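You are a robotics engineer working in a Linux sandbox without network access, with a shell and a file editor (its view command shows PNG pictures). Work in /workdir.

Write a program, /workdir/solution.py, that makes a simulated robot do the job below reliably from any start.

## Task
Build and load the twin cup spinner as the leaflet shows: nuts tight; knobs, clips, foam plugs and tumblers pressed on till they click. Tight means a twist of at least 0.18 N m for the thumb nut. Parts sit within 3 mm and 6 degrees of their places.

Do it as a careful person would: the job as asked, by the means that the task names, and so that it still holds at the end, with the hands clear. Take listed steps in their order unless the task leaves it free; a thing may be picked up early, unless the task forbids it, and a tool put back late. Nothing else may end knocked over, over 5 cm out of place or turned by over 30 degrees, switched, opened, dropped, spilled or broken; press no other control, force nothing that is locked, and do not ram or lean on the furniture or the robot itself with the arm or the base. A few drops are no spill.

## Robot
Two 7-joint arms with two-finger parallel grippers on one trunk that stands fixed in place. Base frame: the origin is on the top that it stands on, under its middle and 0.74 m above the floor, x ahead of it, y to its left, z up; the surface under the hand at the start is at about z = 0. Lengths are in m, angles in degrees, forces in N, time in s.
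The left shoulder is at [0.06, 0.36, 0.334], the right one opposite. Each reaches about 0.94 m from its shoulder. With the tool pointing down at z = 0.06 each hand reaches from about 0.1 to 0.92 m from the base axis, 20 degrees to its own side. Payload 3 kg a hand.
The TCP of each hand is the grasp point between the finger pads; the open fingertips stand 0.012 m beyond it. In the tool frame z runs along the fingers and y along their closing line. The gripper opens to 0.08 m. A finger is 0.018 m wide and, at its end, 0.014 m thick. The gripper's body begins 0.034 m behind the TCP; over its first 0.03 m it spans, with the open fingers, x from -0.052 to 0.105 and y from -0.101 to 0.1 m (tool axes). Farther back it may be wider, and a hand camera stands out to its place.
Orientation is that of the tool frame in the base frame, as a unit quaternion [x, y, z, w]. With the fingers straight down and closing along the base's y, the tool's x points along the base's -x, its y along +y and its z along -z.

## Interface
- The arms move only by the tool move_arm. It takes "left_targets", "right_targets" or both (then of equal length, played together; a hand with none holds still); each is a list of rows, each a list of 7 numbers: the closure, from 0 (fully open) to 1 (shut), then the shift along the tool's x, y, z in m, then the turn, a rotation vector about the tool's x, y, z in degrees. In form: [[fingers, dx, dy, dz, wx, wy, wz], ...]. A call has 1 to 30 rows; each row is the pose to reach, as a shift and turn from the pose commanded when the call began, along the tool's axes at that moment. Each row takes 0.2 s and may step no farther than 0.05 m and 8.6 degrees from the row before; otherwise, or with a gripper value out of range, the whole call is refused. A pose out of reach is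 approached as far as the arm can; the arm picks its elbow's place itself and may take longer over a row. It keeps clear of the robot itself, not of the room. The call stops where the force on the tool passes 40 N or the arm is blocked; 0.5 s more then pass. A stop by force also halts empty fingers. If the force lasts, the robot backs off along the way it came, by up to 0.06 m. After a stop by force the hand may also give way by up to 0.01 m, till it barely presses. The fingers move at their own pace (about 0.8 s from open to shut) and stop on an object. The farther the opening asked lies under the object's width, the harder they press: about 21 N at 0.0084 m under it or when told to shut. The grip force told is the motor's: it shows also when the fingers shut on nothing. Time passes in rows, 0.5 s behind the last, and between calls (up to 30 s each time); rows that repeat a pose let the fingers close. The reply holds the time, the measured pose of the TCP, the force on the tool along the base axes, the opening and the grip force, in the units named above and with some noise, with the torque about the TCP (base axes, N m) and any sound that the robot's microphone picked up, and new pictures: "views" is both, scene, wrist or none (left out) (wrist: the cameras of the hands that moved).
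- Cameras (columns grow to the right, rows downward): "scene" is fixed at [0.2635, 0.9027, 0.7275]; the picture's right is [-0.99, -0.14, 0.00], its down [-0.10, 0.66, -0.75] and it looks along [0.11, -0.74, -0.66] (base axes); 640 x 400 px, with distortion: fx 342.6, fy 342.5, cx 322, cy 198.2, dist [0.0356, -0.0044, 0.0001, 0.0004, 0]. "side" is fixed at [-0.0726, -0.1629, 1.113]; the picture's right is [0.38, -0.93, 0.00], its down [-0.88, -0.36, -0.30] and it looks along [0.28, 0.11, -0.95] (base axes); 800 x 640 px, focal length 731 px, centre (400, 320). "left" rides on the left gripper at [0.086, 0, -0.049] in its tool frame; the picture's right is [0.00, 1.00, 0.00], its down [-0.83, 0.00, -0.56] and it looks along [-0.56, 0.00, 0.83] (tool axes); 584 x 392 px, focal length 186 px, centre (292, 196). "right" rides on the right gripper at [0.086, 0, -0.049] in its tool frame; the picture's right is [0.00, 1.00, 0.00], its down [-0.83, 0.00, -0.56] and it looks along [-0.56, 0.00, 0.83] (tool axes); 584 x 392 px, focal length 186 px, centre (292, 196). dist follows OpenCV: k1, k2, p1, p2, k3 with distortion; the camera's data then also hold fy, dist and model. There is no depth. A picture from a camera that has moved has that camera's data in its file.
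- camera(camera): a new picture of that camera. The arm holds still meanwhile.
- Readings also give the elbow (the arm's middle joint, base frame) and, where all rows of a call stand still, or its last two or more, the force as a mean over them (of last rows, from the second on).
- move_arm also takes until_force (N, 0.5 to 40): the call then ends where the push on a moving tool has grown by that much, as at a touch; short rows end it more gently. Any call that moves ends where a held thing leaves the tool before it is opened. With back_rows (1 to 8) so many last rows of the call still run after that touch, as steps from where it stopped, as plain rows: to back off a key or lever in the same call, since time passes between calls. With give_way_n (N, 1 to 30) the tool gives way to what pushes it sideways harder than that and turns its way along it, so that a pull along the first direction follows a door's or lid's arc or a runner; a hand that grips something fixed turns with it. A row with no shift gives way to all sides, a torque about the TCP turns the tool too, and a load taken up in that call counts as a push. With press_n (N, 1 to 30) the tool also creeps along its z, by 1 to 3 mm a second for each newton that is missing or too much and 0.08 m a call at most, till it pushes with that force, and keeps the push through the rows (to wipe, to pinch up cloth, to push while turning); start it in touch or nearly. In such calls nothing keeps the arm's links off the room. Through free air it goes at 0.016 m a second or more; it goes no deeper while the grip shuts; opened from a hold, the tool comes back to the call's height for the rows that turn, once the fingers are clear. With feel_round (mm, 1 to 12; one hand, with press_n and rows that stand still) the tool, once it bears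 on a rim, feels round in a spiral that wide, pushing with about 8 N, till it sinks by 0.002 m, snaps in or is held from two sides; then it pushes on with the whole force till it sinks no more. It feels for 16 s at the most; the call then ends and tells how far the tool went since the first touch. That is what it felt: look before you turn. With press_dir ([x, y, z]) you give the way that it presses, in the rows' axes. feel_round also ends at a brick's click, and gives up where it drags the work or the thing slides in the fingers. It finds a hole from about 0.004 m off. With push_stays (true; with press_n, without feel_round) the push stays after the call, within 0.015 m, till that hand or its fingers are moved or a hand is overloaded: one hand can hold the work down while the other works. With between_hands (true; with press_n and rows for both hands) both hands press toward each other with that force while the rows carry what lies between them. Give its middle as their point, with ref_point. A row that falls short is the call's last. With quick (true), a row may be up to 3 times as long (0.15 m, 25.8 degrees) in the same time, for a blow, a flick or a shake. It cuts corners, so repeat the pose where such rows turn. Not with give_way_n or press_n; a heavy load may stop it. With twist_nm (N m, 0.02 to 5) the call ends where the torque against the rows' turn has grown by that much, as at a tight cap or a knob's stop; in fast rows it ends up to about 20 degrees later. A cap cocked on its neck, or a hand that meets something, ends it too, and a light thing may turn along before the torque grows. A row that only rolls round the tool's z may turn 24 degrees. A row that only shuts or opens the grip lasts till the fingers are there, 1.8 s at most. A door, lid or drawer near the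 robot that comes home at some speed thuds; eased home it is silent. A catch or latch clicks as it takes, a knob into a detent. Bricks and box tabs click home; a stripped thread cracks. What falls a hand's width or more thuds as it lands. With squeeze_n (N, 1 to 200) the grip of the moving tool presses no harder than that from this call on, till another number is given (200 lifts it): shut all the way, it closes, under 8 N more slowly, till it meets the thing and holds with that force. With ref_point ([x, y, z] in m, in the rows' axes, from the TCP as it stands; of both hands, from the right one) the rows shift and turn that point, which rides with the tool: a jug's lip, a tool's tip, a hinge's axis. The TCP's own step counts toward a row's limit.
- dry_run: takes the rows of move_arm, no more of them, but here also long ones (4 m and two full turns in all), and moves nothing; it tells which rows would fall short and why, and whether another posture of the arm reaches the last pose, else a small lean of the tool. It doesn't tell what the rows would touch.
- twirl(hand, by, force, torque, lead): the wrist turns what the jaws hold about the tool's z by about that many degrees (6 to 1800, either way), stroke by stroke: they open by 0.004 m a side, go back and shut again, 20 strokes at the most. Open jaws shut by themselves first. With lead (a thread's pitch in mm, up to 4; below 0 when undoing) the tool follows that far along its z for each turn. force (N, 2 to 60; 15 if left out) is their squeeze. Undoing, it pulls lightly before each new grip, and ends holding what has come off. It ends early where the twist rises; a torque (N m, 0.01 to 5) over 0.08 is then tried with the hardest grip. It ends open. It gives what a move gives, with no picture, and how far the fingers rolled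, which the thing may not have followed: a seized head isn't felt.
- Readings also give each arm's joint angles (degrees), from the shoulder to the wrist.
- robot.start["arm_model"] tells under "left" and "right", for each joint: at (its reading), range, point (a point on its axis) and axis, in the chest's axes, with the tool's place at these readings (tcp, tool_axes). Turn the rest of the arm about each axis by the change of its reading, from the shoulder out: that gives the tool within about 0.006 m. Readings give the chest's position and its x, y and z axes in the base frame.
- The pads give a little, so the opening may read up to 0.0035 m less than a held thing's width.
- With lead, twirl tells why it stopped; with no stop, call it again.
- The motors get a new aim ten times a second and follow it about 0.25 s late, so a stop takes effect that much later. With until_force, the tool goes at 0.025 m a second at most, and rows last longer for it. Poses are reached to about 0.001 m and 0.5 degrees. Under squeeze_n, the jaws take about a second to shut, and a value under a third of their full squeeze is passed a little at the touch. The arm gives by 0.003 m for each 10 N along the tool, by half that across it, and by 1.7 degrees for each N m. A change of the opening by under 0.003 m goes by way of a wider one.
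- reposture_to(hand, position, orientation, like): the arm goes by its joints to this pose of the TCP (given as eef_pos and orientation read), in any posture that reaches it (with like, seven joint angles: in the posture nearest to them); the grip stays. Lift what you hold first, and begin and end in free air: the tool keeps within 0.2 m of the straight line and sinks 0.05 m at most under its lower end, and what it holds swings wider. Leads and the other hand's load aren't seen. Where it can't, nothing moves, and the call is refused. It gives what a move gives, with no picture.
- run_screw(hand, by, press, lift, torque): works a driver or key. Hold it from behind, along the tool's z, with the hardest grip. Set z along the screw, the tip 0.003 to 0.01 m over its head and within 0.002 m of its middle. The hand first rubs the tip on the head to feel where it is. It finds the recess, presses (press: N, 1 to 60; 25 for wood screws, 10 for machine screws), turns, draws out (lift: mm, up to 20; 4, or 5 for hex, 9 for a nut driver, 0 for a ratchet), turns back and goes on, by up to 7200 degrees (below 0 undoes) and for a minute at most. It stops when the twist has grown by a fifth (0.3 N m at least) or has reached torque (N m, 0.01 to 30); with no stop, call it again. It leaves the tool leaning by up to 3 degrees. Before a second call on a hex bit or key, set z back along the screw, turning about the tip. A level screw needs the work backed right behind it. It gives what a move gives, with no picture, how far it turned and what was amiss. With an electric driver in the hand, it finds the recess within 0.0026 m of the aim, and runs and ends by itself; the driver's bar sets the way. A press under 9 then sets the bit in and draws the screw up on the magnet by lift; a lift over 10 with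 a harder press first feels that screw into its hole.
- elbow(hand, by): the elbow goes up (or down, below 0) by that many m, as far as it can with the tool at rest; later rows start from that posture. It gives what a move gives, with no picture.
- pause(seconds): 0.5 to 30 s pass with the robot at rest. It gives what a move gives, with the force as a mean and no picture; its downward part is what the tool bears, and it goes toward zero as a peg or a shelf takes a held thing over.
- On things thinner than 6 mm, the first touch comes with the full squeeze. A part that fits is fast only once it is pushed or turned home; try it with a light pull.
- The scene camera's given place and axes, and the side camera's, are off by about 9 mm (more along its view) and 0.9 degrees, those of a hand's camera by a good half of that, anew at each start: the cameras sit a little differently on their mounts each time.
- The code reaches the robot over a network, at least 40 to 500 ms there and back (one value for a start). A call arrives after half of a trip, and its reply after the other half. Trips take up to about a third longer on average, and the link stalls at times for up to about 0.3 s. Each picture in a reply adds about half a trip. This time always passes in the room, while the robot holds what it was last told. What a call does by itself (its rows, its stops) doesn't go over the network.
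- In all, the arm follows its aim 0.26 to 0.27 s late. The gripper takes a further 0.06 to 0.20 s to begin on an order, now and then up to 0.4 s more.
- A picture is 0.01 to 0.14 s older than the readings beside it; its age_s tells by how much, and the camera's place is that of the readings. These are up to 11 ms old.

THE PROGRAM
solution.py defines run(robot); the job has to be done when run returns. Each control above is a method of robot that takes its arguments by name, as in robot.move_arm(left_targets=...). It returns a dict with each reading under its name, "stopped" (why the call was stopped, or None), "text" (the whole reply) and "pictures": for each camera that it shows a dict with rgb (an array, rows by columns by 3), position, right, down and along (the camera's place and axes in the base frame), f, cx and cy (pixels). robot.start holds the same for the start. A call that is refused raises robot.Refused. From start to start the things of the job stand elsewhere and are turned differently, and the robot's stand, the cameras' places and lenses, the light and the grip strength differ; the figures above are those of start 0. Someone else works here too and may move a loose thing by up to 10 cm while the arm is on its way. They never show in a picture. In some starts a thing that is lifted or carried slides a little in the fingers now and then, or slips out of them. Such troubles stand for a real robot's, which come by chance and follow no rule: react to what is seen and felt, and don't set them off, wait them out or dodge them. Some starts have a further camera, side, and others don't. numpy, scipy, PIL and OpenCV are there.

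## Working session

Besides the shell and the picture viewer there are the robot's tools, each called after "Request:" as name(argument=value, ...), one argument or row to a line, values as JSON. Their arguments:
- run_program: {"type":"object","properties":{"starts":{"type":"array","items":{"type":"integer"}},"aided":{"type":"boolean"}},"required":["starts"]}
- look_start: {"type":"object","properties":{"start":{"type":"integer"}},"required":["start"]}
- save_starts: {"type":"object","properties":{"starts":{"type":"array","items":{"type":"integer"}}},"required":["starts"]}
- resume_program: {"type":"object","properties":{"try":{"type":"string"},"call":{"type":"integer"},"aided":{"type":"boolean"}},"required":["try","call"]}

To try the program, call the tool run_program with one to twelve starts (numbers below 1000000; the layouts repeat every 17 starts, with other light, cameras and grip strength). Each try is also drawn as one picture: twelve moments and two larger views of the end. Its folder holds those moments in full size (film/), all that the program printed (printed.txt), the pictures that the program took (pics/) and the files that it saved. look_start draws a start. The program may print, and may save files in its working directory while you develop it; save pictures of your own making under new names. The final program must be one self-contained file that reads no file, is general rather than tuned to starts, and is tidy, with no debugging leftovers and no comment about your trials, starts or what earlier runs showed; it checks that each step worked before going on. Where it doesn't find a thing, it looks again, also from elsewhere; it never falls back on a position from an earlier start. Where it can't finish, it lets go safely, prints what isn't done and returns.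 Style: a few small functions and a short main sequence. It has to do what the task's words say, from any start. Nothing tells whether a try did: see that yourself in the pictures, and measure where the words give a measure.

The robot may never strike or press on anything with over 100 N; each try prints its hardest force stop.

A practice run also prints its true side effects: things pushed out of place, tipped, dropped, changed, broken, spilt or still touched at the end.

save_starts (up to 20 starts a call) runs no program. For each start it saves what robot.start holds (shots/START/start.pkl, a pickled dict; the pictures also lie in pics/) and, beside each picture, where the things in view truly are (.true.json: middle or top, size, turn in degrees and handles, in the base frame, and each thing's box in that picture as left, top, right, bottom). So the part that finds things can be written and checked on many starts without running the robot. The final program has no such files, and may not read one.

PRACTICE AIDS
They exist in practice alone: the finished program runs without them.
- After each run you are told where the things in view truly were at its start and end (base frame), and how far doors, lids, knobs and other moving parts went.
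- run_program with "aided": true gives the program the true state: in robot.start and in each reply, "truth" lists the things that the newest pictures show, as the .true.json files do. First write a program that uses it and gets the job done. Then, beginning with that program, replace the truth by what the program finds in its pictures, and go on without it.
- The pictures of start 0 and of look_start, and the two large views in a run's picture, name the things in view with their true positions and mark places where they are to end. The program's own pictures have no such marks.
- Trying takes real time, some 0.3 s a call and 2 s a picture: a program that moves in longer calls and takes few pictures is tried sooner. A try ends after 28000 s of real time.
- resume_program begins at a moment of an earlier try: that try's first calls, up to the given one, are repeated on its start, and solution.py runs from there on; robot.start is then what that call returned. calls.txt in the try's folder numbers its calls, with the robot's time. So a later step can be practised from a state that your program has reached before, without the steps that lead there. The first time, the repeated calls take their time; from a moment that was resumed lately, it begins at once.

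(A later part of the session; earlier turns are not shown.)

```bash
cd /workdir; cat src/80_skills.py src/90_main.py
```

```text
# ---------------------------------------------------------------- handling the parts

def misfit(part, first, second):
    """How far (mm) and by what angle two poses of a part differ; a round part's own turn doesn't count."""
    step = inv(first) @ second
    turn = np.degrees(np.arccos(min(step[2, 2], 1))) if part.kind.folds == ROUND else norm(turn_of(step))
    return np.array([norm(apply(step, part.shape.centre) - part.shape.centre), turn])


def others(cell, *but):
    return [part for part in cell.parts if part not in but and not part.astray]


def refit(thing, picture, hiders, play):
    """Fits a thing anew and returns how well, and the fit. A small change is taken up by half, a large one if plain."""
    before, trials = thing.pose, []
    for reaches, handicap in (((3, 2, 1.5), 0), ((9, 6, 4, 2.5, 1.5), 0.04)):
        trials.append((fit(thing, [picture], play, hiders, reaches) - handicap, thing.pose))
        thing.pose = before
    found, seen = max(trials, key=lambda trial: trial[0])
    if found > 0.25:
        after = raised(seen, (before - seen)[2, 3])
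        thing.pose = blend(before, after, 0.5 if (misfit(thing, before, after) < (2, 2)).all() else 1)
    return found, Thing(thing.name, thing.shape, seen)


def spot(cell, part, picture):
    """Fits a loose part anew, and marks it as astray if it doesn't show."""
    before, hiders = part.pose, others(cell, part)
    score = likeness(refit(part, picture, hiders, (8, 8, 0.7, 0, 0, 8))[1], [picture], hiders)
    if score is not None and score < 0.4 * part.kind.likeness:
        part.pose, part.astray = before, True
        raise Trouble(f'the {part.name} is not where it was')


def locate_plate(cell, picture):
    """Fits the plate anew, and marks it as astray if it doesn't show."""
    before = cell.plate.pose
    if 0 < refit(cell.plate, picture, others(cell), (4, 4, 0.7, 0, 0, 2))[0] < 0.36:
        cell.plate.pose, cell.plate.astray = before, True
        raise Trouble('the plate is not where it was')


def imprint(picture, load):
    """The edges of a load that show plainly: their points in its own frame, and what to multiply the grain by."""
    seen = Thing(load.name, load.shape, load.pose)
    fit(seen, [picture], (1, 1, 1, 0, 0, 1), reaches=(4, 2))
    points, pixels, normals = picture.outline(seen.shape, seen.pose)
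    pixels += picture.edge_offsets(pixels, normals, 2.5)[0][:, None] * normals
    local = apply(inv(picture.camera), points)
    local[:, :2] = (pixels - picture.middle) / picture.focal * local[:, 2:]
    plain = np.flatnonzero((picture.sample(picture.grain, pixels) * facing(normals)).real > 0.4)
    plain = plain[::len(plain) // 120 + 1]
    return apply(inv(load.pose) @ picture.camera, local[plain]), facing(normals[plain])


def find_slide(arm, picture):
    """The slide in the fingers that best explains the picture; none unless one is plainly better than none."""
    points, facings = arm.imprint

    def match(slides):
        pixels = picture.project(apply(picture.tool @ slides @ arm.hold, points))
        return (picture.sample(picture.grain, pixels) * facings).real.sum(-1) / (len(points) + 5)

    steps = np.arange(-15, 16) * 0.8
    shifts = np.array([pose((x, 0, z + 3)) for x, z in itertools.product(steps, steps)])
    best = (match(np.eye(4)) + 0.15, np.eye(4))
    for pitch in np.arange(-18, 18.1, 0.75) if best[0] < 0.75 else ():
        scores = match(shifts @ pose(turn=pitch * Y)) - 0.008 * (norm(shifts[:, :3, 3], axis=1) + abs(pitch))
        best = max(best, (scores.max(), shifts[scores.argmax()] @ pose(turn=pitch * Y)), key=lambda entry: entry[0])
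    return best[1]


def check_hold(arm, picture):
    """Follows the load if it has slid in the fingers."""
    if abs(arm.gap - arm.held_gap) > 4:
        raise Trouble(f'the {arm.load.name} has left the fingers')
    arm.hold = find_slide(arm, picture) @ arm.hold
    arm.load.pose = picture.tool @ arm.hold


def approach(way):
    """Brings the hand to the start of a way, opened as far as needed if it is empty."""
    way.arm.attempts.append(way.path[3])
    if not way.arm.load:
        way.arm.jaws(way.gap)
    way.arm.go(way.posture, way.path[0])


def descend(arm, tool):
    """Goes on gently toward the work, noting the way back."""
    arm.trail.append(arm.pose)
    if not arm.slide(tool, until_force=4):
        raise Trouble(f'the {arm.name} hand met something')


def back_out(arm):
    while arm.trail:
        arm.slide(arm.trail.pop())


def settle(arm, tool, direction):
    """Hops to and fro along a direction till the tool stands squarely on the line through this pose."""
    for _ in range(10):
        error = (tool - arm.pose)[:3, 3]
        along = error @ direction
        if norm(error - along * direction) < 0.5 and norm(turn_of(inv(arm.pose) @ tool)) < 0.5:
            return
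        arm.checked(arm.play([pose((np.copysign(1.5, along) - along) * direction) @ tool]))


def push(arm, direction, force, seat, **options):
    """Presses along a direction till the tool sinks no more or is past its seat; tells whether a click was heard."""
    clicked = False
    for _ in range(12):
        before = arm.pose
        rows = int(np.clip((seat - before)[:3, 3] @ direction / (0.4 * force), 0, 22)) + 6
        reply = arm.still(rows, press_n=force, press_dir=(direction @ before[:3, :3]).tolist(), **options)
        clicked |= bool(re.search('heard:.*(snap|click)', reply['text']))
        if reply['stopped'] or (arm.pose - before)[:3, 3] @ direction < 0.7 or (arm.pose - seat)[:3, 3] @ direction > 3:
            break
    return clicked


def close_on(way):
    """Shuts the fingers on a part, which they square up, and notes how they hold it."""
    arm, part = way.arm, way.part
    arm.checked(arm.jaws(0))
    if abs(arm.gap + 1 - way.grasp.width) > 3.5:
        arm.jaws(way.gap)
        part.astray = True
        raise Trouble(f'the fingers missed the {part.name}')
    slid = inv(arm.pose) @ part.pose @ way.grasp.tool
    arm.hold = pose(slid[:3, 3] * (1, 0, 1), turn_of(slid) * Y) @ inv(way.grasp.tool)
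    arm.load, arm.held_gap, arm.misses = part, arm.gap, 0
    picture = look(arm)
    part.pose = picture.tool @ arm.hold
    arm.imprint = imprint(picture, part)


def grip(cell, way):
    """Gets hold of a loose part, steering by what the hand's camera shows."""
    arm, part = way.arm, way.part
    part.pose = way.place
    approach(way)
    for height in (22, 0):
        spot(cell, part, look(arm))
        if (misfit(part, way.place, part.pose) > (6, 8)).any():
            raise Trouble(f'the {part.name} stands elsewhere')
        descend(arm, raised(part.pose @ way.grasp.tool, height))
    close_on(way)
    del arm.trail[1:]


def take(cell, way):
    grip(cell, way)
    back_out(way.arm)


def square_up(cell, part):
    """Pinches the square shank of a collar arm that may have rolled, which turns its flats upright."""
    way = Site(cell, part, part.kind.pinches, part.pose).best_way(cell.arms)
    if way:
        grip(cell, way)
        release(way.arm, way.gap)
        part.pose = way.place
        back_out(way.arm)


def bring(cell, way, place=None):
    """Carries the load to where it meets its place on the plate, or else on the bench; returns the tool's seat."""
    arm = way.arm
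    approach(way)
    for height in (22, 0, None):
        picture = look(arm)
        check_hold(arm, picture)
        if place is not None:
            locate_plate(cell, picture)
        seat = (way.place if place is None else cell.plate.pose @ place) @ inv(arm.hold)
        if norm((seat - way.path[-1])[:3, 3]) > 8 or norm(turn_of(inv(seat) @ way.path[-1])) > 6:
            raise Trouble(f'the way for the {way.part.name} has changed')
        if height is not None:
            descend(arm, raised(pose(way.entry) @ seat, height))
    return seat


def release(arm, gap):
    arm.checked(arm.jaws(gap))
    arm.load.pose, arm.load = arm.pose @ arm.hold, None


def set_down(cell, way):
    """Puts the load on the bench."""
    push(way.arm, -Z, 4, bring(cell, way))
    release(way.arm, way.gap)
    way.part.pose = way.place
    back_out(way.arm)


def wriggle(arm, direction, force, seat):
    """Rolls a square shank to and fro under a push, at several heights, till it slips into its socket."""
    def left():
        return (seat - arm.pose)[:3, 3] @ direction

    start = pose((-left() - 4) * direction) @ seat
    for rise, roll in itertools.product((0, 1.4, -1.4), (3, -3)):
        if left() < SOCKET_DEPTH - 5:
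            return
        arm.slide(raised(start, rise))
        settle(arm, raised(start, rise), direction)
        push(arm, direction, force, seat)
        for _ in range(4):
            if left() > SOCKET_DEPTH - 5:
                tool = turn_about(arm.pose[:3, 3], roll * direction) @ arm.pose
                arm.play([tool] * 5, press_n=force, press_dir=(direction @ arm.pose[:3, :3]).tolist())


def press_home(arm, kind, direction, seat):
    """Presses the load in, lightly at first and feeling round if it bears on a rim, till it sits at its depth."""
    clicked = push(arm, direction, 4, seat)
    if isinstance(kind, ArmKind):
        wriggle(arm, direction, 5, seat)
    for force, feels in ((kind.force, False), (kind.force, not isinstance(kind, ArmKind)), (2 * kind.force, False)):
        if (seat - arm.pose)[:3, 3] @ direction > -3:
            clicked |= push(arm, direction, force, seat, **({'feel_round': 4} if feels else {}))
        if abs((seat - arm.pose)[:3, 3] @ direction) < (4 if clicked else 1.8) and clicked >= kind.clicks:
            return
    raise Trouble(f'the {arm.load.name} did not go home')


def enter(cell, part, place):
    """Notes that a part sits in a place on the plate."""
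    part.place, part.pose = place, cell.plate.pose @ place
    cell.plate.riders.append(part)


def fasten(cell, way, place):
    """Presses the load into its place on the plate and lets go once it sits there."""
    arm = way.arm
    press_home(arm, way.part.kind, -unit(way.entry), cell.plate.pose @ place @ inv(arm.hold))
    release(arm, way.gap)
    enter(cell, way.part, place)
    back_out(arm)


def mount(cell, way):
    """Brings the load to its place on the plate and fastens it."""
    place = inv(cell.plate.pose) @ way.place
    settle(way.arm, pose(way.entry) @ bring(cell, way, place), -unit(way.entry))
    way.arm.trail.append(way.arm.pose)
    fasten(cell, way, place)


def push_on(cell, way, short):
    """Grips a part that is short of its place by so much, and fastens it."""
    place = inv(cell.plate.pose) @ way.place
    approach(way)
    locate_plate(cell, look(way.arm))
    for shift in (way.entry, short * unit(way.entry)):
        way.part.pose = pose(shift) @ cell.plate.pose @ place
        descend(way.arm, way.part.pose @ way.grasp.tool)
    close_on(way)
    fasten(cell, way, place)


def seated(cell, part, picture):
    """Whether a picture shows a part in its place on the plate."""
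    locate_plate(cell, picture)
    seen, hiders = Thing(part.name, part.shape, part.pose), others(cell, part)
    fit(seen, [picture], (2, 2, 2, 2, 2, 2), hiders, (4, 3, 2))
    plain = (likeness(seen, [picture], hiders) or 0) > 0.5 * part.kind.likeness
    return plain and (misfit(part, part.pose, seen.pose) < (3, 5)).all()


def confirm(cell, part):
    """Returns a fitted part once it is seen in its place, if need be from elsewhere."""
    if seated(cell, part, look(min(cell.arms, key=lambda arm: norm(arm.pose[:3, 3] - part.centre)))):
        return part
    if any(seated(cell, part, picture) for picture in views(cell.arms, part.centre * (1, 1, 0), AROUND, 3)):
        return part
    cell.plate.riders.remove(part)
    part.place, part.astray = None, True
    raise Trouble(f'the {part.name} is not in its place')


def wind(start, sweep, step):
    """Tool poses that turn clockwise about the upright through the TCP."""
    return between(start, turn_about(start[:3, 3], -sweep * Z) @ start, 25, step)


def regrip(arm, start, gap):
    """Opens, swings back to the start of a stroke and shuts on the nut."""
    if arm.gap < gap - 2:
        arm.jaws(gap)
    back = between(arm.pose, start, 25, 8.3)
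    arm.checked(arm.play(back + [start], [arm.closure] * len(back) + [0.8]))
    if not 22 < arm.gap < 28:
        raise Trouble('the fingers missed the nut')


def stroke(arm, start, sweep, gap):
    """Turns the nut on and lets go; tells whether it began to bind."""
    turns = wind(start, sweep, 8.3)
    reply = arm.play(turns + turns[-1:], [arm.closure] * len(turns) + [1 - gap / OPEN], start, twist_nm=0.7 * TIGHT)
    if 'torque grew' in (reply['stopped'] or ''):
        return True
    arm.checked(reply)
    return False


def cinch(arm, start, sweep):
    """Turns the nut on in small steps; tells whether the wrist felt the twist asked for."""
    turns = [start] + wind(start, min(sweep, 40), 4.5)
    return any(arm.checked(arm.play([after], start=before)) and arm.read('torque')[2] > TIGHT
               for before, after in zip(turns, turns[1:]))


def tighten(cell, nut):
    """Runs a nut down its stud, stroke by stroke, till it is tight; now and then the arm takes up its posture anew."""
    way, sweep = plan_strokes(cell, nut, pose(-NUT_TRAVEL * Z) @ nut.pose)
    arm, grip, binds = way.arm, inv(cell.plate.pose) @ way.place @ way.grasp.tool, False
    for count in range(int(600 * NUT_TRAVEL / sweep)):
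        if count % 12 == 0:
            arm.jaws(way.gap)
            back_out(arm)
            approach(way)
            locate_plate(cell, look(arm))
            start = cell.plate.pose @ grip
            descend(arm, start)
        regrip(arm, start, way.gap)
        if binds and cinch(arm, start, sweep):
            nut.place, nut.pose = pose(-NUT_TRAVEL * Z) @ nut.place, way.place
            return
        binds = not binds and stroke(arm, start, sweep, way.gap)
    raise Trouble('the nut does not get tight')


def hand_space():
    """Points in the plate's frame that hand and wrist take up in the usual grasps, grasp by grasp."""
    points = np.vstack([hand_points(40)[::9], cylinder(58, (-250, -130)).skin(45)])
    tools = [pose((x, lane, z), lane / 60 * yaw * Z) @ pose(turn=tilt * Y) @ axes_pose(0 * Z, -np.sign(tilt) * X, -Z)
             for lane in (-60, 60) for x, z, tilt, yaw in ((-170, 30, -36, 25), (-170, 30, -36, -10), (-170, 30, -36, -45),
                                                          (-15, 62, 15, 0), (100, 26, 15, 0), (230, 68, 45, 0))]
    return apply(np.array(tools), points)


def drag_options(cell, origin):
    """Drags by a stud that leave the hands more room and the plate near its first pose, the best first."""
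    fixed = [thing for thing in cell.obstacles(cell.plate, *cell.parts) if thing.name != 'bench']
    staying = [part for part in cell.parts if part.name not in ('motor', 'bridge', 'nut')]
    space, rim, options = hand_space(), PLATE.solids[0].outline(15)[0], []

    def want(place):
        points = apply(place, space)
        lacks = np.r_[25 - clearance(points, fixed), 8 - clearance(points[[0, 1, 2, 6, 7, 8]], staying)]
        return (np.maximum(lacks, 0) ** 2).sum() / 20

    now = want(cell.plate.pose)
    for stud, dx, dy in itertools.product(STUDS, range(-36, 37, 18), range(-72, 73, 9)) if now > 35 else ():
        shift = np.array([dx, dy, 0.0])
        turn = np.degrees(np.cross(stud, shift) / (DRAG_LEVER ** 2 + stud @ stud))
        place = cell.plate.pose @ pose(shift) @ turn_about(stud, turn)
        near = (misfit(cell.plate, origin, place) < (46, 17)).all()
        if near and clearance(apply(place, rim)[None], cell.standing(cell.plate))[0] > 5:
            options.append((want(place) + norm(shift) / 4 + (35 if stud[1] else 60), stud, place))
    return [option[1:] for option in sorted(options, key=lambda option: option[0]) if option[0] < now]


def drag_plate(cell, way, stud, goal):
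    """Takes about half the plate's weight by a stud, draws it over the bench and finds it anew."""
    arm, lift = way.arm, 7 if stud[1] else 4.5
    approach(way)
    locate_plate(cell, look(arm))
    descend(arm, cell.plate.pose @ way.grasp.tool)
    arm.checked(arm.jaws(0))
    before = arm.pose
    if arm.gap > 3:
        first, last = raised([before, goal @ way.grasp.tool], lift)
        arm.play(between(before, first, 4, 2) + between(first, last, 4, 2)[:26])
        arm.play([raised(arm.pose, -lift)], until_force=8)
    arm.jaws(way.gap)
    motion = arm.pose @ inv(before)
    motion = pose((arm.pose - before)[:3, 3] * (1, 1, 0)) @ turn_about(before[:3, 3], turn_of(motion) * Z)
    cell.plate.pose, arm.trail = motion @ cell.plate.pose, [motion @ arm.trail[0]]
    back_out(arm)
    picture = look(arm)
    trials = [Thing('plate', PLATE, cell.plate.pose @ turn_about(stud, turn * Z)) for turn in np.arange(-10, 10, 0.5)]
    cell.plate.pose = max(trials, key=lambda plate: likeness(plate, [picture], others(cell)) or 0).pose
    locate_plate(cell, picture)


def make_room(cell, origin):
    """Slides the bare plate a little, held by a stud, if it lies too near a base or the leaflet."""
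    for _ in range(2):
        for stud, goal in drag_options(cell, origin)[:12]:
            holds = [grasp for closing in (X, Y) for rise, pitches in ((23, (-15, 0, 15)), (25, (-30, 30)))
                     for grasp in grasps([stud + rise * Z], 6, closing, pitches)]
            way = plan_move(cell, *(Site(cell, cell.plate, holds, place) for place in (cell.plate.pose, goal)))[1]
            if way:
                drag_plate(cell, way, stud, goal)
                break


# ---------------------------------------------------------------- the job

def plan_pick(cell, loose, goal, entry):
    """Ways to take one of these parts and to bring it to its goal, or else to a spot on the way there."""
    sites = [(Site(cell, part, holds, part.pose), Site(cell, part, holds, goal, entry))
             for part in loose for holds in [usable_grasps(part)]]
    best = direct = min((plan_move(cell, *pair) for pair in sites), key=lambda move: move[0])
    if best[0] > AWKWARD:
        relay = cheapest((move for pair in sites for move in relays(cell, *pair)), 250)
        best = relay if relay[0] < direct[0] else direct
    if best[0] == np.inf:
        best = cheapest((move for pair in sites for move in clearings(cell, *pair)), 150)
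    if best[0] == np.inf:
        raise Trouble(f'no hand can bring the {loose[0].name} to its place')
    return best[1], best[2], best is direct


def plan_put(arm, goal=None, entry=None):
    """A way to bring the load, held as it is, to its goal, or else to a free spot."""
    cell, part = arm.cell, arm.load
    holds = [Grasp(inv(arm.hold), arm.held_gap + 1, 0)]
    places = ((place, SET_DOWN) for place in free_places(cell, part, arm.pose[:3, 3]))
    for place, way_in in itertools.chain([(goal, entry)] if goal is not None else [], places):
        way = Site(cell, part, holds, place, way_in).best_way([arm])
        if way:
            return way, place is goal
    raise Trouble(f'there is nowhere to put the {part.name}')


def recover(cell):
    """Gets the hands back to free air, and notes a load that is gone."""
    for arm in cell.arms:
        if arm.load and arm.still(3) and abs(arm.gap - arm.held_gap) > 4:
            arm.load.pose, arm.load.astray, arm.load = arm.pose @ arm.hold, True, None
        if not arm.load and arm.gap > 2 and arm.read('grasp_force') > 5:
            arm.jaws(arm.gap + 8)
        back_out(arm)


def persist(cell, action, *arguments):
    """Does something, and tries again after a mishap."""
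    for attempt in range(TRIES):
        try:
            recover(cell)
            for thing in (cell.plate, *cell.parts):
                if thing.astray:
                    seek(cell, thing)
            return action(cell, *arguments)
        except Trouble as trouble:
            if attempt == TRIES - 1:
                raise
            print('Trying again:', trouble)
            for arm in cell.arms:
                arm.failures, arm.misses = arm.failures + arm.attempts[-1:], arm.misses + 1
        finally:
            for arm in cell.arms:
                arm.attempts = []


def shortfall(part, goal, entry):
    """How far a part has still to go if it lies on its way into a place; None if it lies otherwise."""
    short = (part.centre - apply(goal, part.shape.centre)[0]) @ unit(entry)
    in_line = any((misfit(part, pose(short * unit(entry)) @ goal @ turn, part.pose) < (4, 11)).all()
                  for turn in part.kind.turns)
    return short if in_line and -4 < short < norm(entry) else None


def fetch(cell, loose, goal, entry):
    """Takes one of these parts, first any that lies on the plate; returns the way on and whether it leads to the goal."""
    loose = [part for part in loose if PLATE.distance(apply(inv(cell.plate.pose), part.centre * (1, 1, 0))) < 5] or loose
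    if isinstance(loose[0].kind, ArmKind) and abs(loose[0].centre[2] - RACK_HEIGHT) > 5:
        square_up(cell, loose[0])
    first, way, final = plan_pick(cell, loose, goal, entry)
    take(cell, first)
    return way, final


def install(cell, name, place):
    """Brings a part of a kind to a place on the plate, if need be by way of the bench, and returns it."""
    for _ in range(6):
        for part in cell.plate.riders:
            if part.name == name and norm((part.place - place)[:3, 3]) < 10:
                return confirm(cell, part)
        goal, entry = cell.plate.pose @ place, cell.plate.pose[:3, :3] @ KINDS[name].entry
        loose = [part for part in cell.parts if part.name == name and part.place is None]
        holder = next((arm for arm in cell.arms if arm.load), None)
        begun = [(part, shortfall(part, goal, entry)) for part in loose if not holder]
        part, short = next((pair for pair in begun if pair[1] is not None), (None, None))
        if part and short < 2.5:
            enter(cell, part, place)
        elif part and (way := Site(cell, part, usable_grasps(part), goal, entry).best_way(cell.arms)):
            push_on(cell, way, short)
        else:
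            aim = goal if holder and holder.misses < 2 and holder.load.name == name else None
            way, final = plan_put(holder, aim, entry) if holder else fetch(cell, loose, goal, entry)
            (mount if final else set_down)(cell, way)
    raise Trouble(f'the {name} cannot be turned the right way')


def withdraw(cell):
    """Sets down what a hand still holds, and takes both hands clear."""
    for arm in cell.arms:
        if arm.load:
            set_down(cell, plan_put(arm)[0])
    for arm in cell.arms:
        arm.park()


def run(robot):
    cell, steps = Cell(robot), leaflet_steps()
    try:
        survey(cell)
        persist(cell, make_room, cell.plate.pose)
        while steps:
            part = persist(cell, install, *steps[0])
            if part.name == 'nut':
                persist(cell, tighten, part)
            del steps[0]
        print('The spinner is built and loaded.')
    except Trouble as trouble:
        print(f'Stopped: {trouble}. Not done:', ', '.join(name for name, _ in steps))
    try:
        recover(cell)
        withdraw(cell)
    except Trouble as trouble:
        print('The hands are not clear:', trouble)
```

```bash
cd /workdir; cat src/40_arm.py src/60_plan.py
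```

```text
# ---------------------------------------------------------------- moving the arms

OPEN = 80.0
BASE = Shape(Solid((-150, 76), 92, (0, 25), 70), Solid((-130, 70), 70, (0, 140), 68), cylinder(60, (0, 334)))
KEEP_OFF = Shape(Solid((-174, 100), 116, (0, 49), 94), Solid((-154, 94), 94, (0, 164), 92), cylinder(84, (0, 334)))
MAST = Shape(cylinder(24, (0, 830)), Solid((-40, 120), 70, (740, 950)))
MAST_FOOT = Shape(Solid((-95, 85), 34, (60, 105), 10), cylinder(50, (0, 60), at=(10, 0)))


class Cell:
    """The robot, its last readings and all that is known to stand round it."""

    def __init__(self, robot):
        self.robot, self.reading = robot, robot.start
        self.arms = [Arm(self, name) for name in ('left', 'right')]
        self.fixtures = [Thing('bench', Shape(Solid(3000, 3000, (-500, 0))), pose()),
                         Thing('mast', MAST, pose((10, 0, 90), -13 * Y)), Thing('mast', MAST_FOOT, pose())]
        self.fixtures += [Thing(name, shape, pose(arm.points[1] * (1, 1, 0)))
                          for arm in self.arms for name, shape in (('base', BASE), ('keep off', KEEP_OFF))]
        self.room, self.parts, self.plate = {}, [], Thing('plate', PLATE)
        self.plate.kind, self.plate.astray = Kind(PLATE, 0.65, 1, [], 0 * Z, 0), False

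    def obstacles(self, *but):
        held = [arm.load for arm in self.arms] + [part for part in self.parts if part.astray]
        return [thing for thing in (*self.fixtures, *self.room.values(), self.plate, *self.parts)
                if thing.pose is not None and thing not in but and thing not in held]

    def standing(self, *but):
        """The obstacles that stand on the bench and are as large as their shapes."""
        return [thing for thing in self.obstacles(*but) if thing.name not in ('bench', 'wall', 'unseen', 'keep off')]

    def choose_homes(self):
        """Picks for each arm a high posture to wait in, turned outward as far as the walls allow."""
        homes = np.array([(-turn, -25, 0, 115, 0, 85, 0) for turn in (75, 50, 25, 0)], float)
        for arm in self.arms:
            arm.home = homes[np.argmax(np.r_[arm.body_room(homes[:-1]) > 30, True])]

    def call(self, control, **arguments):
        try:
            self.reading = getattr(self.robot, control)(**arguments)
        except self.robot.Refused as refusal:
            raise Trouble(f'{control} was refused: {refusal}') from None
        return self.reading


class Arm(Linkage):
    def __init__(self, cell, name):
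        super().__init__(cell.reading, name)
        self.cell, self.name, self.mount, self.closure = cell, name, CAMERA, 0.0
        self.load, self.hold, self.held_gap = None, None, 0  # what the hand holds, its pose in the tool frame, its width
        self.imprint, self.misses = None, 0  # how the load looked at first; how often it has missed its place
        self.home, self.trail = None, []  # the posture to wait in; the poses that lead back to free air
        self.attempts, self.failures = [], []  # the tool's poses in the present piece of work, and where work failed

    def read(self, key):
        return np.array(self.cell.reading[f'{self.name}_{key}'])

    @property
    def other(self):
        return next(arm for arm in self.cell.arms if arm is not self)

    @property
    def posture(self):
        return self.read('joint angles')

    @property
    def gap(self):
        return 1000 * self.read('finger_gap')

    @property
    def pose(self):
        return pose(1000 * self.read('eef_pos'), Rotation.from_quat(self.read('orientation')).as_rotvec(degrees=True))

    def body_room(self, postures, other=None):
        """How far the arm, its hand aside, stays from the room and from the other arm in the given posture."""
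        tools, balls, radii = self.balls(postures)
        room = clearance(balls[:, 4:], self.cell.obstacles(), radii[4:])
        hand = apply(tools, HAND_BALLS)
        folded = (norm(hand[:, :, None] - balls[:, None, :7], axis=-1) - radii[:7] - HAND_RADIUS).min((1, 2))
        room = np.minimum(room, folded)
        if other is not None:
            tool, theirs, sizes = self.other.balls(other[None])
            ours, theirs = np.hstack([balls, hand]), np.vstack([theirs[0], apply(tool[0], HAND_BALLS)])
            hands = np.full(len(HAND_BALLS), HAND_RADIUS)
            apart = cdist(ours.reshape(-1, 3), theirs) - np.r_[sizes, hands]
            room = np.minimum(room, (apart.min(1).reshape(len(ours), -1) - np.r_[radii + 10, hands + 32]).min(1))
        return room

    def room(self, postures, other=None):
        """How far the arm, its hand and its load stay from everything else."""
        points = hand_points(self.gap)[::3]
        if self.load:
            points = np.vstack([points, apply(self.hold, self.load.shape.skin[::2])])
        hand = clearance(apply(self.forward(postures)[0], points), self.cell.obstacles())
        return np.minimum(hand, self.body_room(postures, self.other.posture if other is None else other))

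    def route(self, goal, margin=22.0):
        """Postures that lead clear of everything from the present one to the goal."""
        ends = np.array([self.posture, goal])
        slack = np.minimum(self.room(ends) - 2, margin)

        def free(first, last):
            steps = np.linspace(first, last, int(abs(last - first).max() / 2.5) + 3)
            needed = np.min(slack + 0.6 * abs(steps[:, None] - ends).max(-1), 1).clip(max=margin)
            return all((self.room(steps[k::n]) >= needed[k::n]).all() for k, n in ((2, 6), (0, 1)))

        if free(*ends):
            return [goal]
        trees = [[[end]] for end in ends]
        for spread in (10, 25, 45, 70):
            shares = RANDOM.uniform(0, 1, (150, 1))
            vias = ends[0] + shares * (goal - ends[0]) + RANDOM.normal(0, spread, (150, 7))
            vias = vias.clip(self.low + 12, self.high - 12)
            vias = vias[self.room(vias) > margin + 5]
            for via in vias[np.argsort(norm(vias[:, None] - ends, axis=-1).sum(1))][:20]:
                nearest = [sorted(tree, key=lambda way: len(way) * 60 + norm(way[-1] - via))[:2] for tree in trees]
                ways = [next((way + [via] for way in near if free(way[-1], via)), None) for near in nearest]
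                if all(ways):
                    return ways[0][1:] + ways[1][-2::-1]
                for tree, way in zip(trees, ways):
                    tree += [way] if way else []
        raise Trouble(f'no free way for the {self.name} arm')

    def travel(self, goal, tool=None):
        """Goes by the joints to a posture, ending exactly on the tool's pose if one is given."""
        stops, last = [], self.posture
        for via in self.route(goal):
            stops, last = stops + self.legs(last, via), via
        for stop in stops:
            self.swing(stop, tool if stop is stops[-1] else None)
            if abs(self.posture - stop).max() > 25:
                raise Trouble(f'the {self.name} arm took another posture')

    def swing(self, goal, tool=None):
        """One leg by the joints; the stretches where that is refused, as near the other arm, go by rows."""
        vias = np.linspace(self.posture, goal, int(abs(goal - self.posture).max() / 15) + 2)[1:]
        stops = list(zip(vias, self.forward(vias)[0]))
        stops[-1] = stops[-1] if tool is None else (goal, tool)
        while stops:
            reached = next((k for k in reversed(range(len(stops))) if self.reposture(*stops[k])), None)
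            if reached is None:
                self.slide(stops[0][1], 15)
            del stops[:(reached or 0) + 1]

    def reposture(self, posture, tool):
        try:
            reply = self.cell.call('reposture_to', hand=self.name, position=(tool[:3, 3] / 1000).tolist(),
                                   orientation=Rotation.from_matrix(tool[:3, :3]).as_quat().tolist(), like=posture.tolist())
        except Trouble:
            return None
        return self.checked(reply)

    def legs(self, first, last):
        """Splits a move by the joints until the tool keeps near a straight line in each leg."""
        path = self.forward(np.linspace(first, last, 7))[0][:, :3, 3]
        bulge, sag = norm(path - np.linspace(*path[[0, -1]], 7), axis=1).max(), path[[0, -1], 2].min() - path[:, 2].min()
        if bulge < 120 and sag < 25 and abs(last - first).max() < 130:
            return [last]
        return self.legs(first, (first + last) / 2) + self.legs((first + last) / 2, last)

    def checked(self, reply):
        """Passes a reply on unless the call was stopped; word that a load has left counts only while one is held."""
        if reply['stopped'] and (self.load or 'left the tool' not in reply['stopped']):
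            raise Trouble(f"the {self.name} arm stopped: {reply['stopped']}")
        return reply

    def play(self, tools, closures=None, start=None, **options):
        """Runs the tool through poses in one call; start is the commanded pose, if that isn't the measured one."""
        steps = inv(self.pose if start is None else start) @ np.array(tools)
        closures = closures or [self.closure] * len(tools)
        rows, self.closure = np.c_[closures, steps[:, :3, 3] / 1000, turn_of(steps)], closures[-1]
        return self.cell.call('move_arm', **{f'{self.name}_targets': rows.tolist()}, **options)

    def slide(self, tool, step=25.0, **options):
        """Moves the tool along a straight line; tells whether it got there without a touch."""
        for _ in range(3):
            reply = self.play(between(self.pose, tool, step, 7.0)[:28], **options)
            if 'as was asked' in (reply['stopped'] or ''):
                return False
            self.checked(reply)
            if norm((tool - self.pose)[:3, 3]) < 3.5 and norm(turn_of(inv(self.pose) @ tool)) < 2.5:
                return True
        raise Trouble(f'the {self.name} arm fell short')

    def still(self, rows=1, **options):
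        """Rows without any shift, for the fingers or for pressing."""
        targets = [[self.closure] + [0.0] * 6] * rows
        return self.cell.call('move_arm', **{f'{self.name}_targets': targets}, **options)

    def jaws(self, gap, **options):
        self.closure = float(np.clip(1 - gap / OPEN, 0, 1))
        return self.still(**options)

    def best_posture(self, tools, margin=25.0):
        """Of all ways to reach one of these poses, the roomy one that is nearest: its cost, the posture, the pose."""
        postures, which = self.postures(tools)
        cost = self.strain(postures) + distance_in_joints(postures, self.posture)
        order = np.argsort(cost)[:300]
        for chunk in np.array_split(order, len(order) // 30 + 1) if len(order) else ():
            for k in chunk[self.room(postures[chunk], self.other.home) > margin]:
                return cost[k], postures[k], tools[which[k]]
        return np.inf, None, None

    def ways(self, paths, costs, groups):
        """The best ways to run through paths of tool poses: their costs, first postures and paths' numbers."""
        postures, which = self.postures(paths[:, 0])
        rank = costs[which] + self.strain(postures)
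        for key, most in ((which, 6), (groups[which], 40)):
            rank[rank_within(key, rank) >= most] = np.inf
        best = np.argsort(rank)[:min(np.isfinite(rank).sum(), 500)]
        trails, which = self.track(postures[best], paths[which[best], 1:]), which[best]
        good = self.slack(trails).min(1) > 3
        if not good.any():
            return [], [], which[good]
        trails, which = trails[good], which[good]
        room = self.body_room(trails[:, 1::2].reshape(-1, 7), self.other.home).reshape(len(which), -1).min(1)
        cost = costs[which] + self.strain(trails).max(1) + 2 * np.maximum(25 - room, 0)
        cost += 0.2 * abs(np.diff(trails, axis=1)).max((1, 2))
        cost += 70 * np.maximum(1.3 - self.agility(trails[:, 3:].reshape(-1, 7)).reshape(len(which), -1).min(1), 0)
        return cost[room > 4], trails[room > 4, 0], which[room > 4]

    def go(self, posture, tool):
        self.other.park()
        self.travel(posture, tool)

    def park(self):
        if abs(self.posture - self.home).max() > 12:
            self.travel(self.home)


def rank_within(groups, costs):
    """For each entry, how many of its group cost less."""
    order, ranks = np.lexsort((costs, groups)), np.zeros(len(costs), int)
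    ranks[order] = np.arange(len(costs)) - np.searchsorted(groups[order], groups[order])
    return ranks



# ---------------------------------------------------------------- planning a move

SET_DOWN = 8 * Z
AWKWARD = 300  # a move that costs more is compared with two moves by way of the bench


class Way:
    """Tool poses from free air down to a part or its place, the posture to start in, and the fingers' opening."""

    def __init__(self, site, k, arm, cost, posture):
        self.part, self.grasp, self.path, self.gap = site.part, site.holds[site.groups[k]], site.paths[k], site.gaps[k]
        self.arm, self.cost, self.posture, self.entry = arm, cost, posture, site.entry
        self.place = site.seats[k] @ inv(self.grasp.tool)


def lifts(cell, tools, part, lowest):
    """How far to rise from these poses so that hand and load pass over whatever stands near."""
    near = [thing for thing in cell.parts if thing.pose is not None and thing is not part
            and norm((thing.centre - tools[:, :3, 3].mean(0))[:2]) < 260]
    ceiling = max([apply(thing.pose, thing.shape.corners)[:, 2].max() for thing in near] + [20]) + 25
    return np.maximum(ceiling - np.minimum(apply(tools, hand_points(40)[::12])[..., 2].min(1), lowest), 55)


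def hand_costs(cell, paths, gaps, part):
    """What it costs to bring the hand along each path, for want of room; infinite if there is too little."""
    flat = [thing for thing in cell.obstacles(part) if thing.name in ('bench', 'plate')]
    others = [thing for thing in cell.obstacles(part) if thing not in flat]
    costs = np.full(len(paths), np.inf)
    for gap in set(gaps):
        live = np.flatnonzero((gaps == gap) & (paths[:, -1, 2, 2] < 0.05) & (abs(paths[:, -1, 2, 1]) < 0.5))
        for stride, steps in ((9, [-1]), (1, [-1]), (2, range(1, paths.shape[1] - 1))):
            for chunk in np.array_split(live, len(live) * len(steps) // (60 * stride) + 1) if len(live) else ():
                points = apply(paths[chunk][:, steps], hand_points(gap)[::stride]).reshape(len(chunk), -1, 3)
                room = clearance(points, others)
                cost = np.where((room > 1.5) & (clearance(points, flat) > 1.5), 4 * np.maximum(10 - room, 0), np.inf)
                costs[chunk] = cost if stride == 9 else np.maximum(costs[chunk], cost)
            live = live[np.isfinite(costs[live])]
    return costs


def usable_grasps(part):
    """The grasps in which the hand touches the part with its pads alone."""
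    return [grasp for grasp in part.kind.grasps + part.kind.spares * part.toppled
            if part.shape.distance(apply(grasp.tool, hand_points(grasp.width + 5))).min() > 1.8]


class Site:
    """The paths by which a hand gets at a part in some pose: down, then against the entry, then round by a sweep."""

    def __init__(self, cell, part, holds, place, entry=0 * Z, sweep=0):
        seats = (place @ part.kind.turns @ np.array([grasp.tool for grasp in holds])[:, None]).reshape(-1, 4, 4)
        self.part, self.holds, self.seats, self.entry = part, holds, seats, entry
        self.groups = np.repeat(np.arange(len(holds)), len(part.kind.turns))
        entries = pose(entry) @ seats
        heights = lifts(cell, entries, part, apply(pose(entry) @ place, part.shape.skin)[:, 2].min())
        stops = [raised(entries, height) for height in (heights, (heights + 22) / 2, 22, 0)]
        stops += [pose(entry / 2) @ seats, seats] if entry.any() else []
        stops += [turn_about(place[:3, 3], -turn * Z) @ seats for turn in np.linspace(0, sweep, 5)[1:] if sweep]
        self.paths, self.gaps = np.stack(stops, 1), np.array([grasp.width + 7.0 for grasp in holds])[self.groups]
        self.costs = hand_costs(cell, self.paths, self.gaps, part)
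        if not entry.any():
            roomy = np.flatnonzero(np.isfinite(self.costs))
            roomy = roomy[hand_costs(cell, self.paths[roomy], self.gaps[roomy] + 9, part) < self.costs[roomy] + 12]
            self.gaps[roomy] += 9
            self.costs[roomy] -= 12
        self.costs += np.array([grasp.cost / 2 for grasp in holds])[self.groups]
        self.open = set(self.groups[np.isfinite(self.costs)])

    def ways(self, arm, wanted=None):
        """An arm's ways along the open paths, with any grasp or with the wanted ones."""
        live = np.flatnonzero(np.isfinite(self.costs) & np.isin(self.groups, list(wanted or self.open)))
        paths, costs = self.paths[live], self.costs[live]
        for tool in arm.failures:
            apart = (inv(tool) @ paths[:, 3] - np.eye(4))[:, :3] / (0.6, 0.6, 0.6, 30)
            costs += 70 * np.exp(-(apart ** 2).sum((1, 2)))
        costs, postures, which = arm.ways(paths, costs, self.groups[live])
        return [Way(self, k, arm, cost, posture) for k, cost, posture in zip(live[which], costs, postures)]

    def best_way(self, arms):
        ways = [way for arm in arms for way in self.ways(arm)]
        return min(ways, key=lambda way: way.cost + distance_in_joints(way.posture, way.arm.posture), default=None)


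def plan_move(cell, source, target):
    """The cheapest move from one site to another by either arm: its cost and its two ways, which may be None."""
    best, shared = (np.inf, None, None), source.open & target.open
    for arm in sorted(cell.arms, key=lambda arm: abs(norm((target.paths[0, -1, :3, 3] - arm.points[1])[:2]) - 480)):
        takes = source.ways(arm, shared) if shared and best[0] > 80 else []
        puts = target.ways(arm, {source.holds.index(way.grasp) for way in takes}) if takes else []
        if puts:
            first, last = (np.array([way.posture for way in ways]) for ways in (takes, puts))
            costs = np.array([[a.cost + b.cost if a.grasp is b.grasp else np.inf for b in puts] for a in takes])
            costs += distance_in_joints(first[:, None], last) + 0.3 * distance_in_joints(first, arm.posture)[:, None]
            i, j = np.unravel_index(costs.argmin(), costs.shape)
            best = min(best, (costs[i, j], takes[i], puts[j]), key=lambda move: move[0])
    return best


def free_places(cell, part, near):
    """Poses in which a part could rest on a free spot of the bench: upright ones first, and those near a point."""
    spots = np.array(list(itertools.product(range(180, 620, 30), range(-900, 700, 30), [0.0])))
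    others = [thing for thing in cell.obstacles(part) if thing.name != 'bench']
    room = clearance(spots[:, None] + 3 * Z, others, norm(part.shape.size[:2]) / 2)
    cramped = np.maximum(330 - cdist(spots, [arm.points[1] * (1, 1, 0) for arm in cell.arms]).min(1), 0)
    taken, kind = [], part.kind
    for spot in spots[room > 12][np.argsort((norm(spots - near, axis=1) - 8 * room + 3 * cramped)[room > 12])]:
        if len(taken) < 8 and all(norm(spot - other) > 110 for other in taken):
            taken.append(spot)
    for rest, spot in itertools.product(kind.rests[isinstance(kind, ArmKind):][:1 + part.toppled], taken):
        for yaw in range(0, 360 // (kind.folds if rest is kind.rests[0] else 1), 45):
            place = pose(spot, yaw * Z) @ rest
            yield pose((spot - apply(place, part.shape.centre)[0]) * (1, 1, 0)) @ place


def cheapest(moves, enough):
    """The cheapest of some moves; the search ends early, and the longer it lasts the less it asks."""
    best = (np.inf, None, None)
    for count, move in enumerate(moves):
        best = min(best, move, key=lambda move: move[0])
        if best[0] < enough + 15 * count:
            break
    return best


def relays(cell, source, target):
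    """First moves to free spots from where a part gets to its place, each with the cost of both moves."""
    part = source.part
    within_reach = source.best_way(cell.arms) and target.best_way(cell.arms)
    for place in free_places(cell, part, (part.centre + target.seats[0, :3, 3]) / 2) if within_reach else ():
        relay = Site(cell, part, source.holds, place)
        later = plan_move(cell, relay, target)[0] if source.open & relay.open else np.inf
        if later < np.inf:
            cost, first, second = plan_move(cell, source, Site(cell, part, source.holds, place, SET_DOWN))
            yield cost + later, first, second


def clearings(cell, source, target):
    """Moves that take a loose neighbour away from a part, or from its place if no hand gets there."""
    point = source.part.centre if target.best_way(cell.arms) else target.seats[:, :3, 3].mean(0)
    loose = [other for other in cell.parts if other.place is None and other is not source.part]
    for other in sorted(loose, key=lambda other: norm(other.centre - point) - other.shape.size[2]):
        if norm(other.centre - point) < 170:
            site = Site(cell, other, usable_grasps(other), other.pose)
            for place in free_places(cell, other, other.centre) if site.open else ():
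                if norm(place[:3, 3] - point) > 180:
                    yield plan_move(cell, site, Site(cell, other, site.holds, place, SET_DOWN))


def plan_strokes(cell, nut, seat):
    """The way to a nut that best combines room for the arm with a wide sweep for the hand, and that sweep."""
    holds = [Grasp(pose(turn=turn * Z) @ grasp.tool, grasp.width, grasp.cost)
             for grasp in usable_grasps(nut) for turn in (0, 7.5)]
    best = (np.inf, None, None)
    for sweep, handicap in ((75, 0), (60, 25), (45, 55), (30, 100), (22, 135), (15, 180)):
        if handicap < best[0]:
            way = Site(cell, nut, holds, seat, NUT_TRAVEL * Z, sweep).best_way(cell.arms)
            best = min(best, (way.cost + handicap, way, sweep), key=lambda entry: entry[0]) if way else best
    if not best[1]:
        raise Trouble('no hand can turn the nut')
    return best[1:]
```

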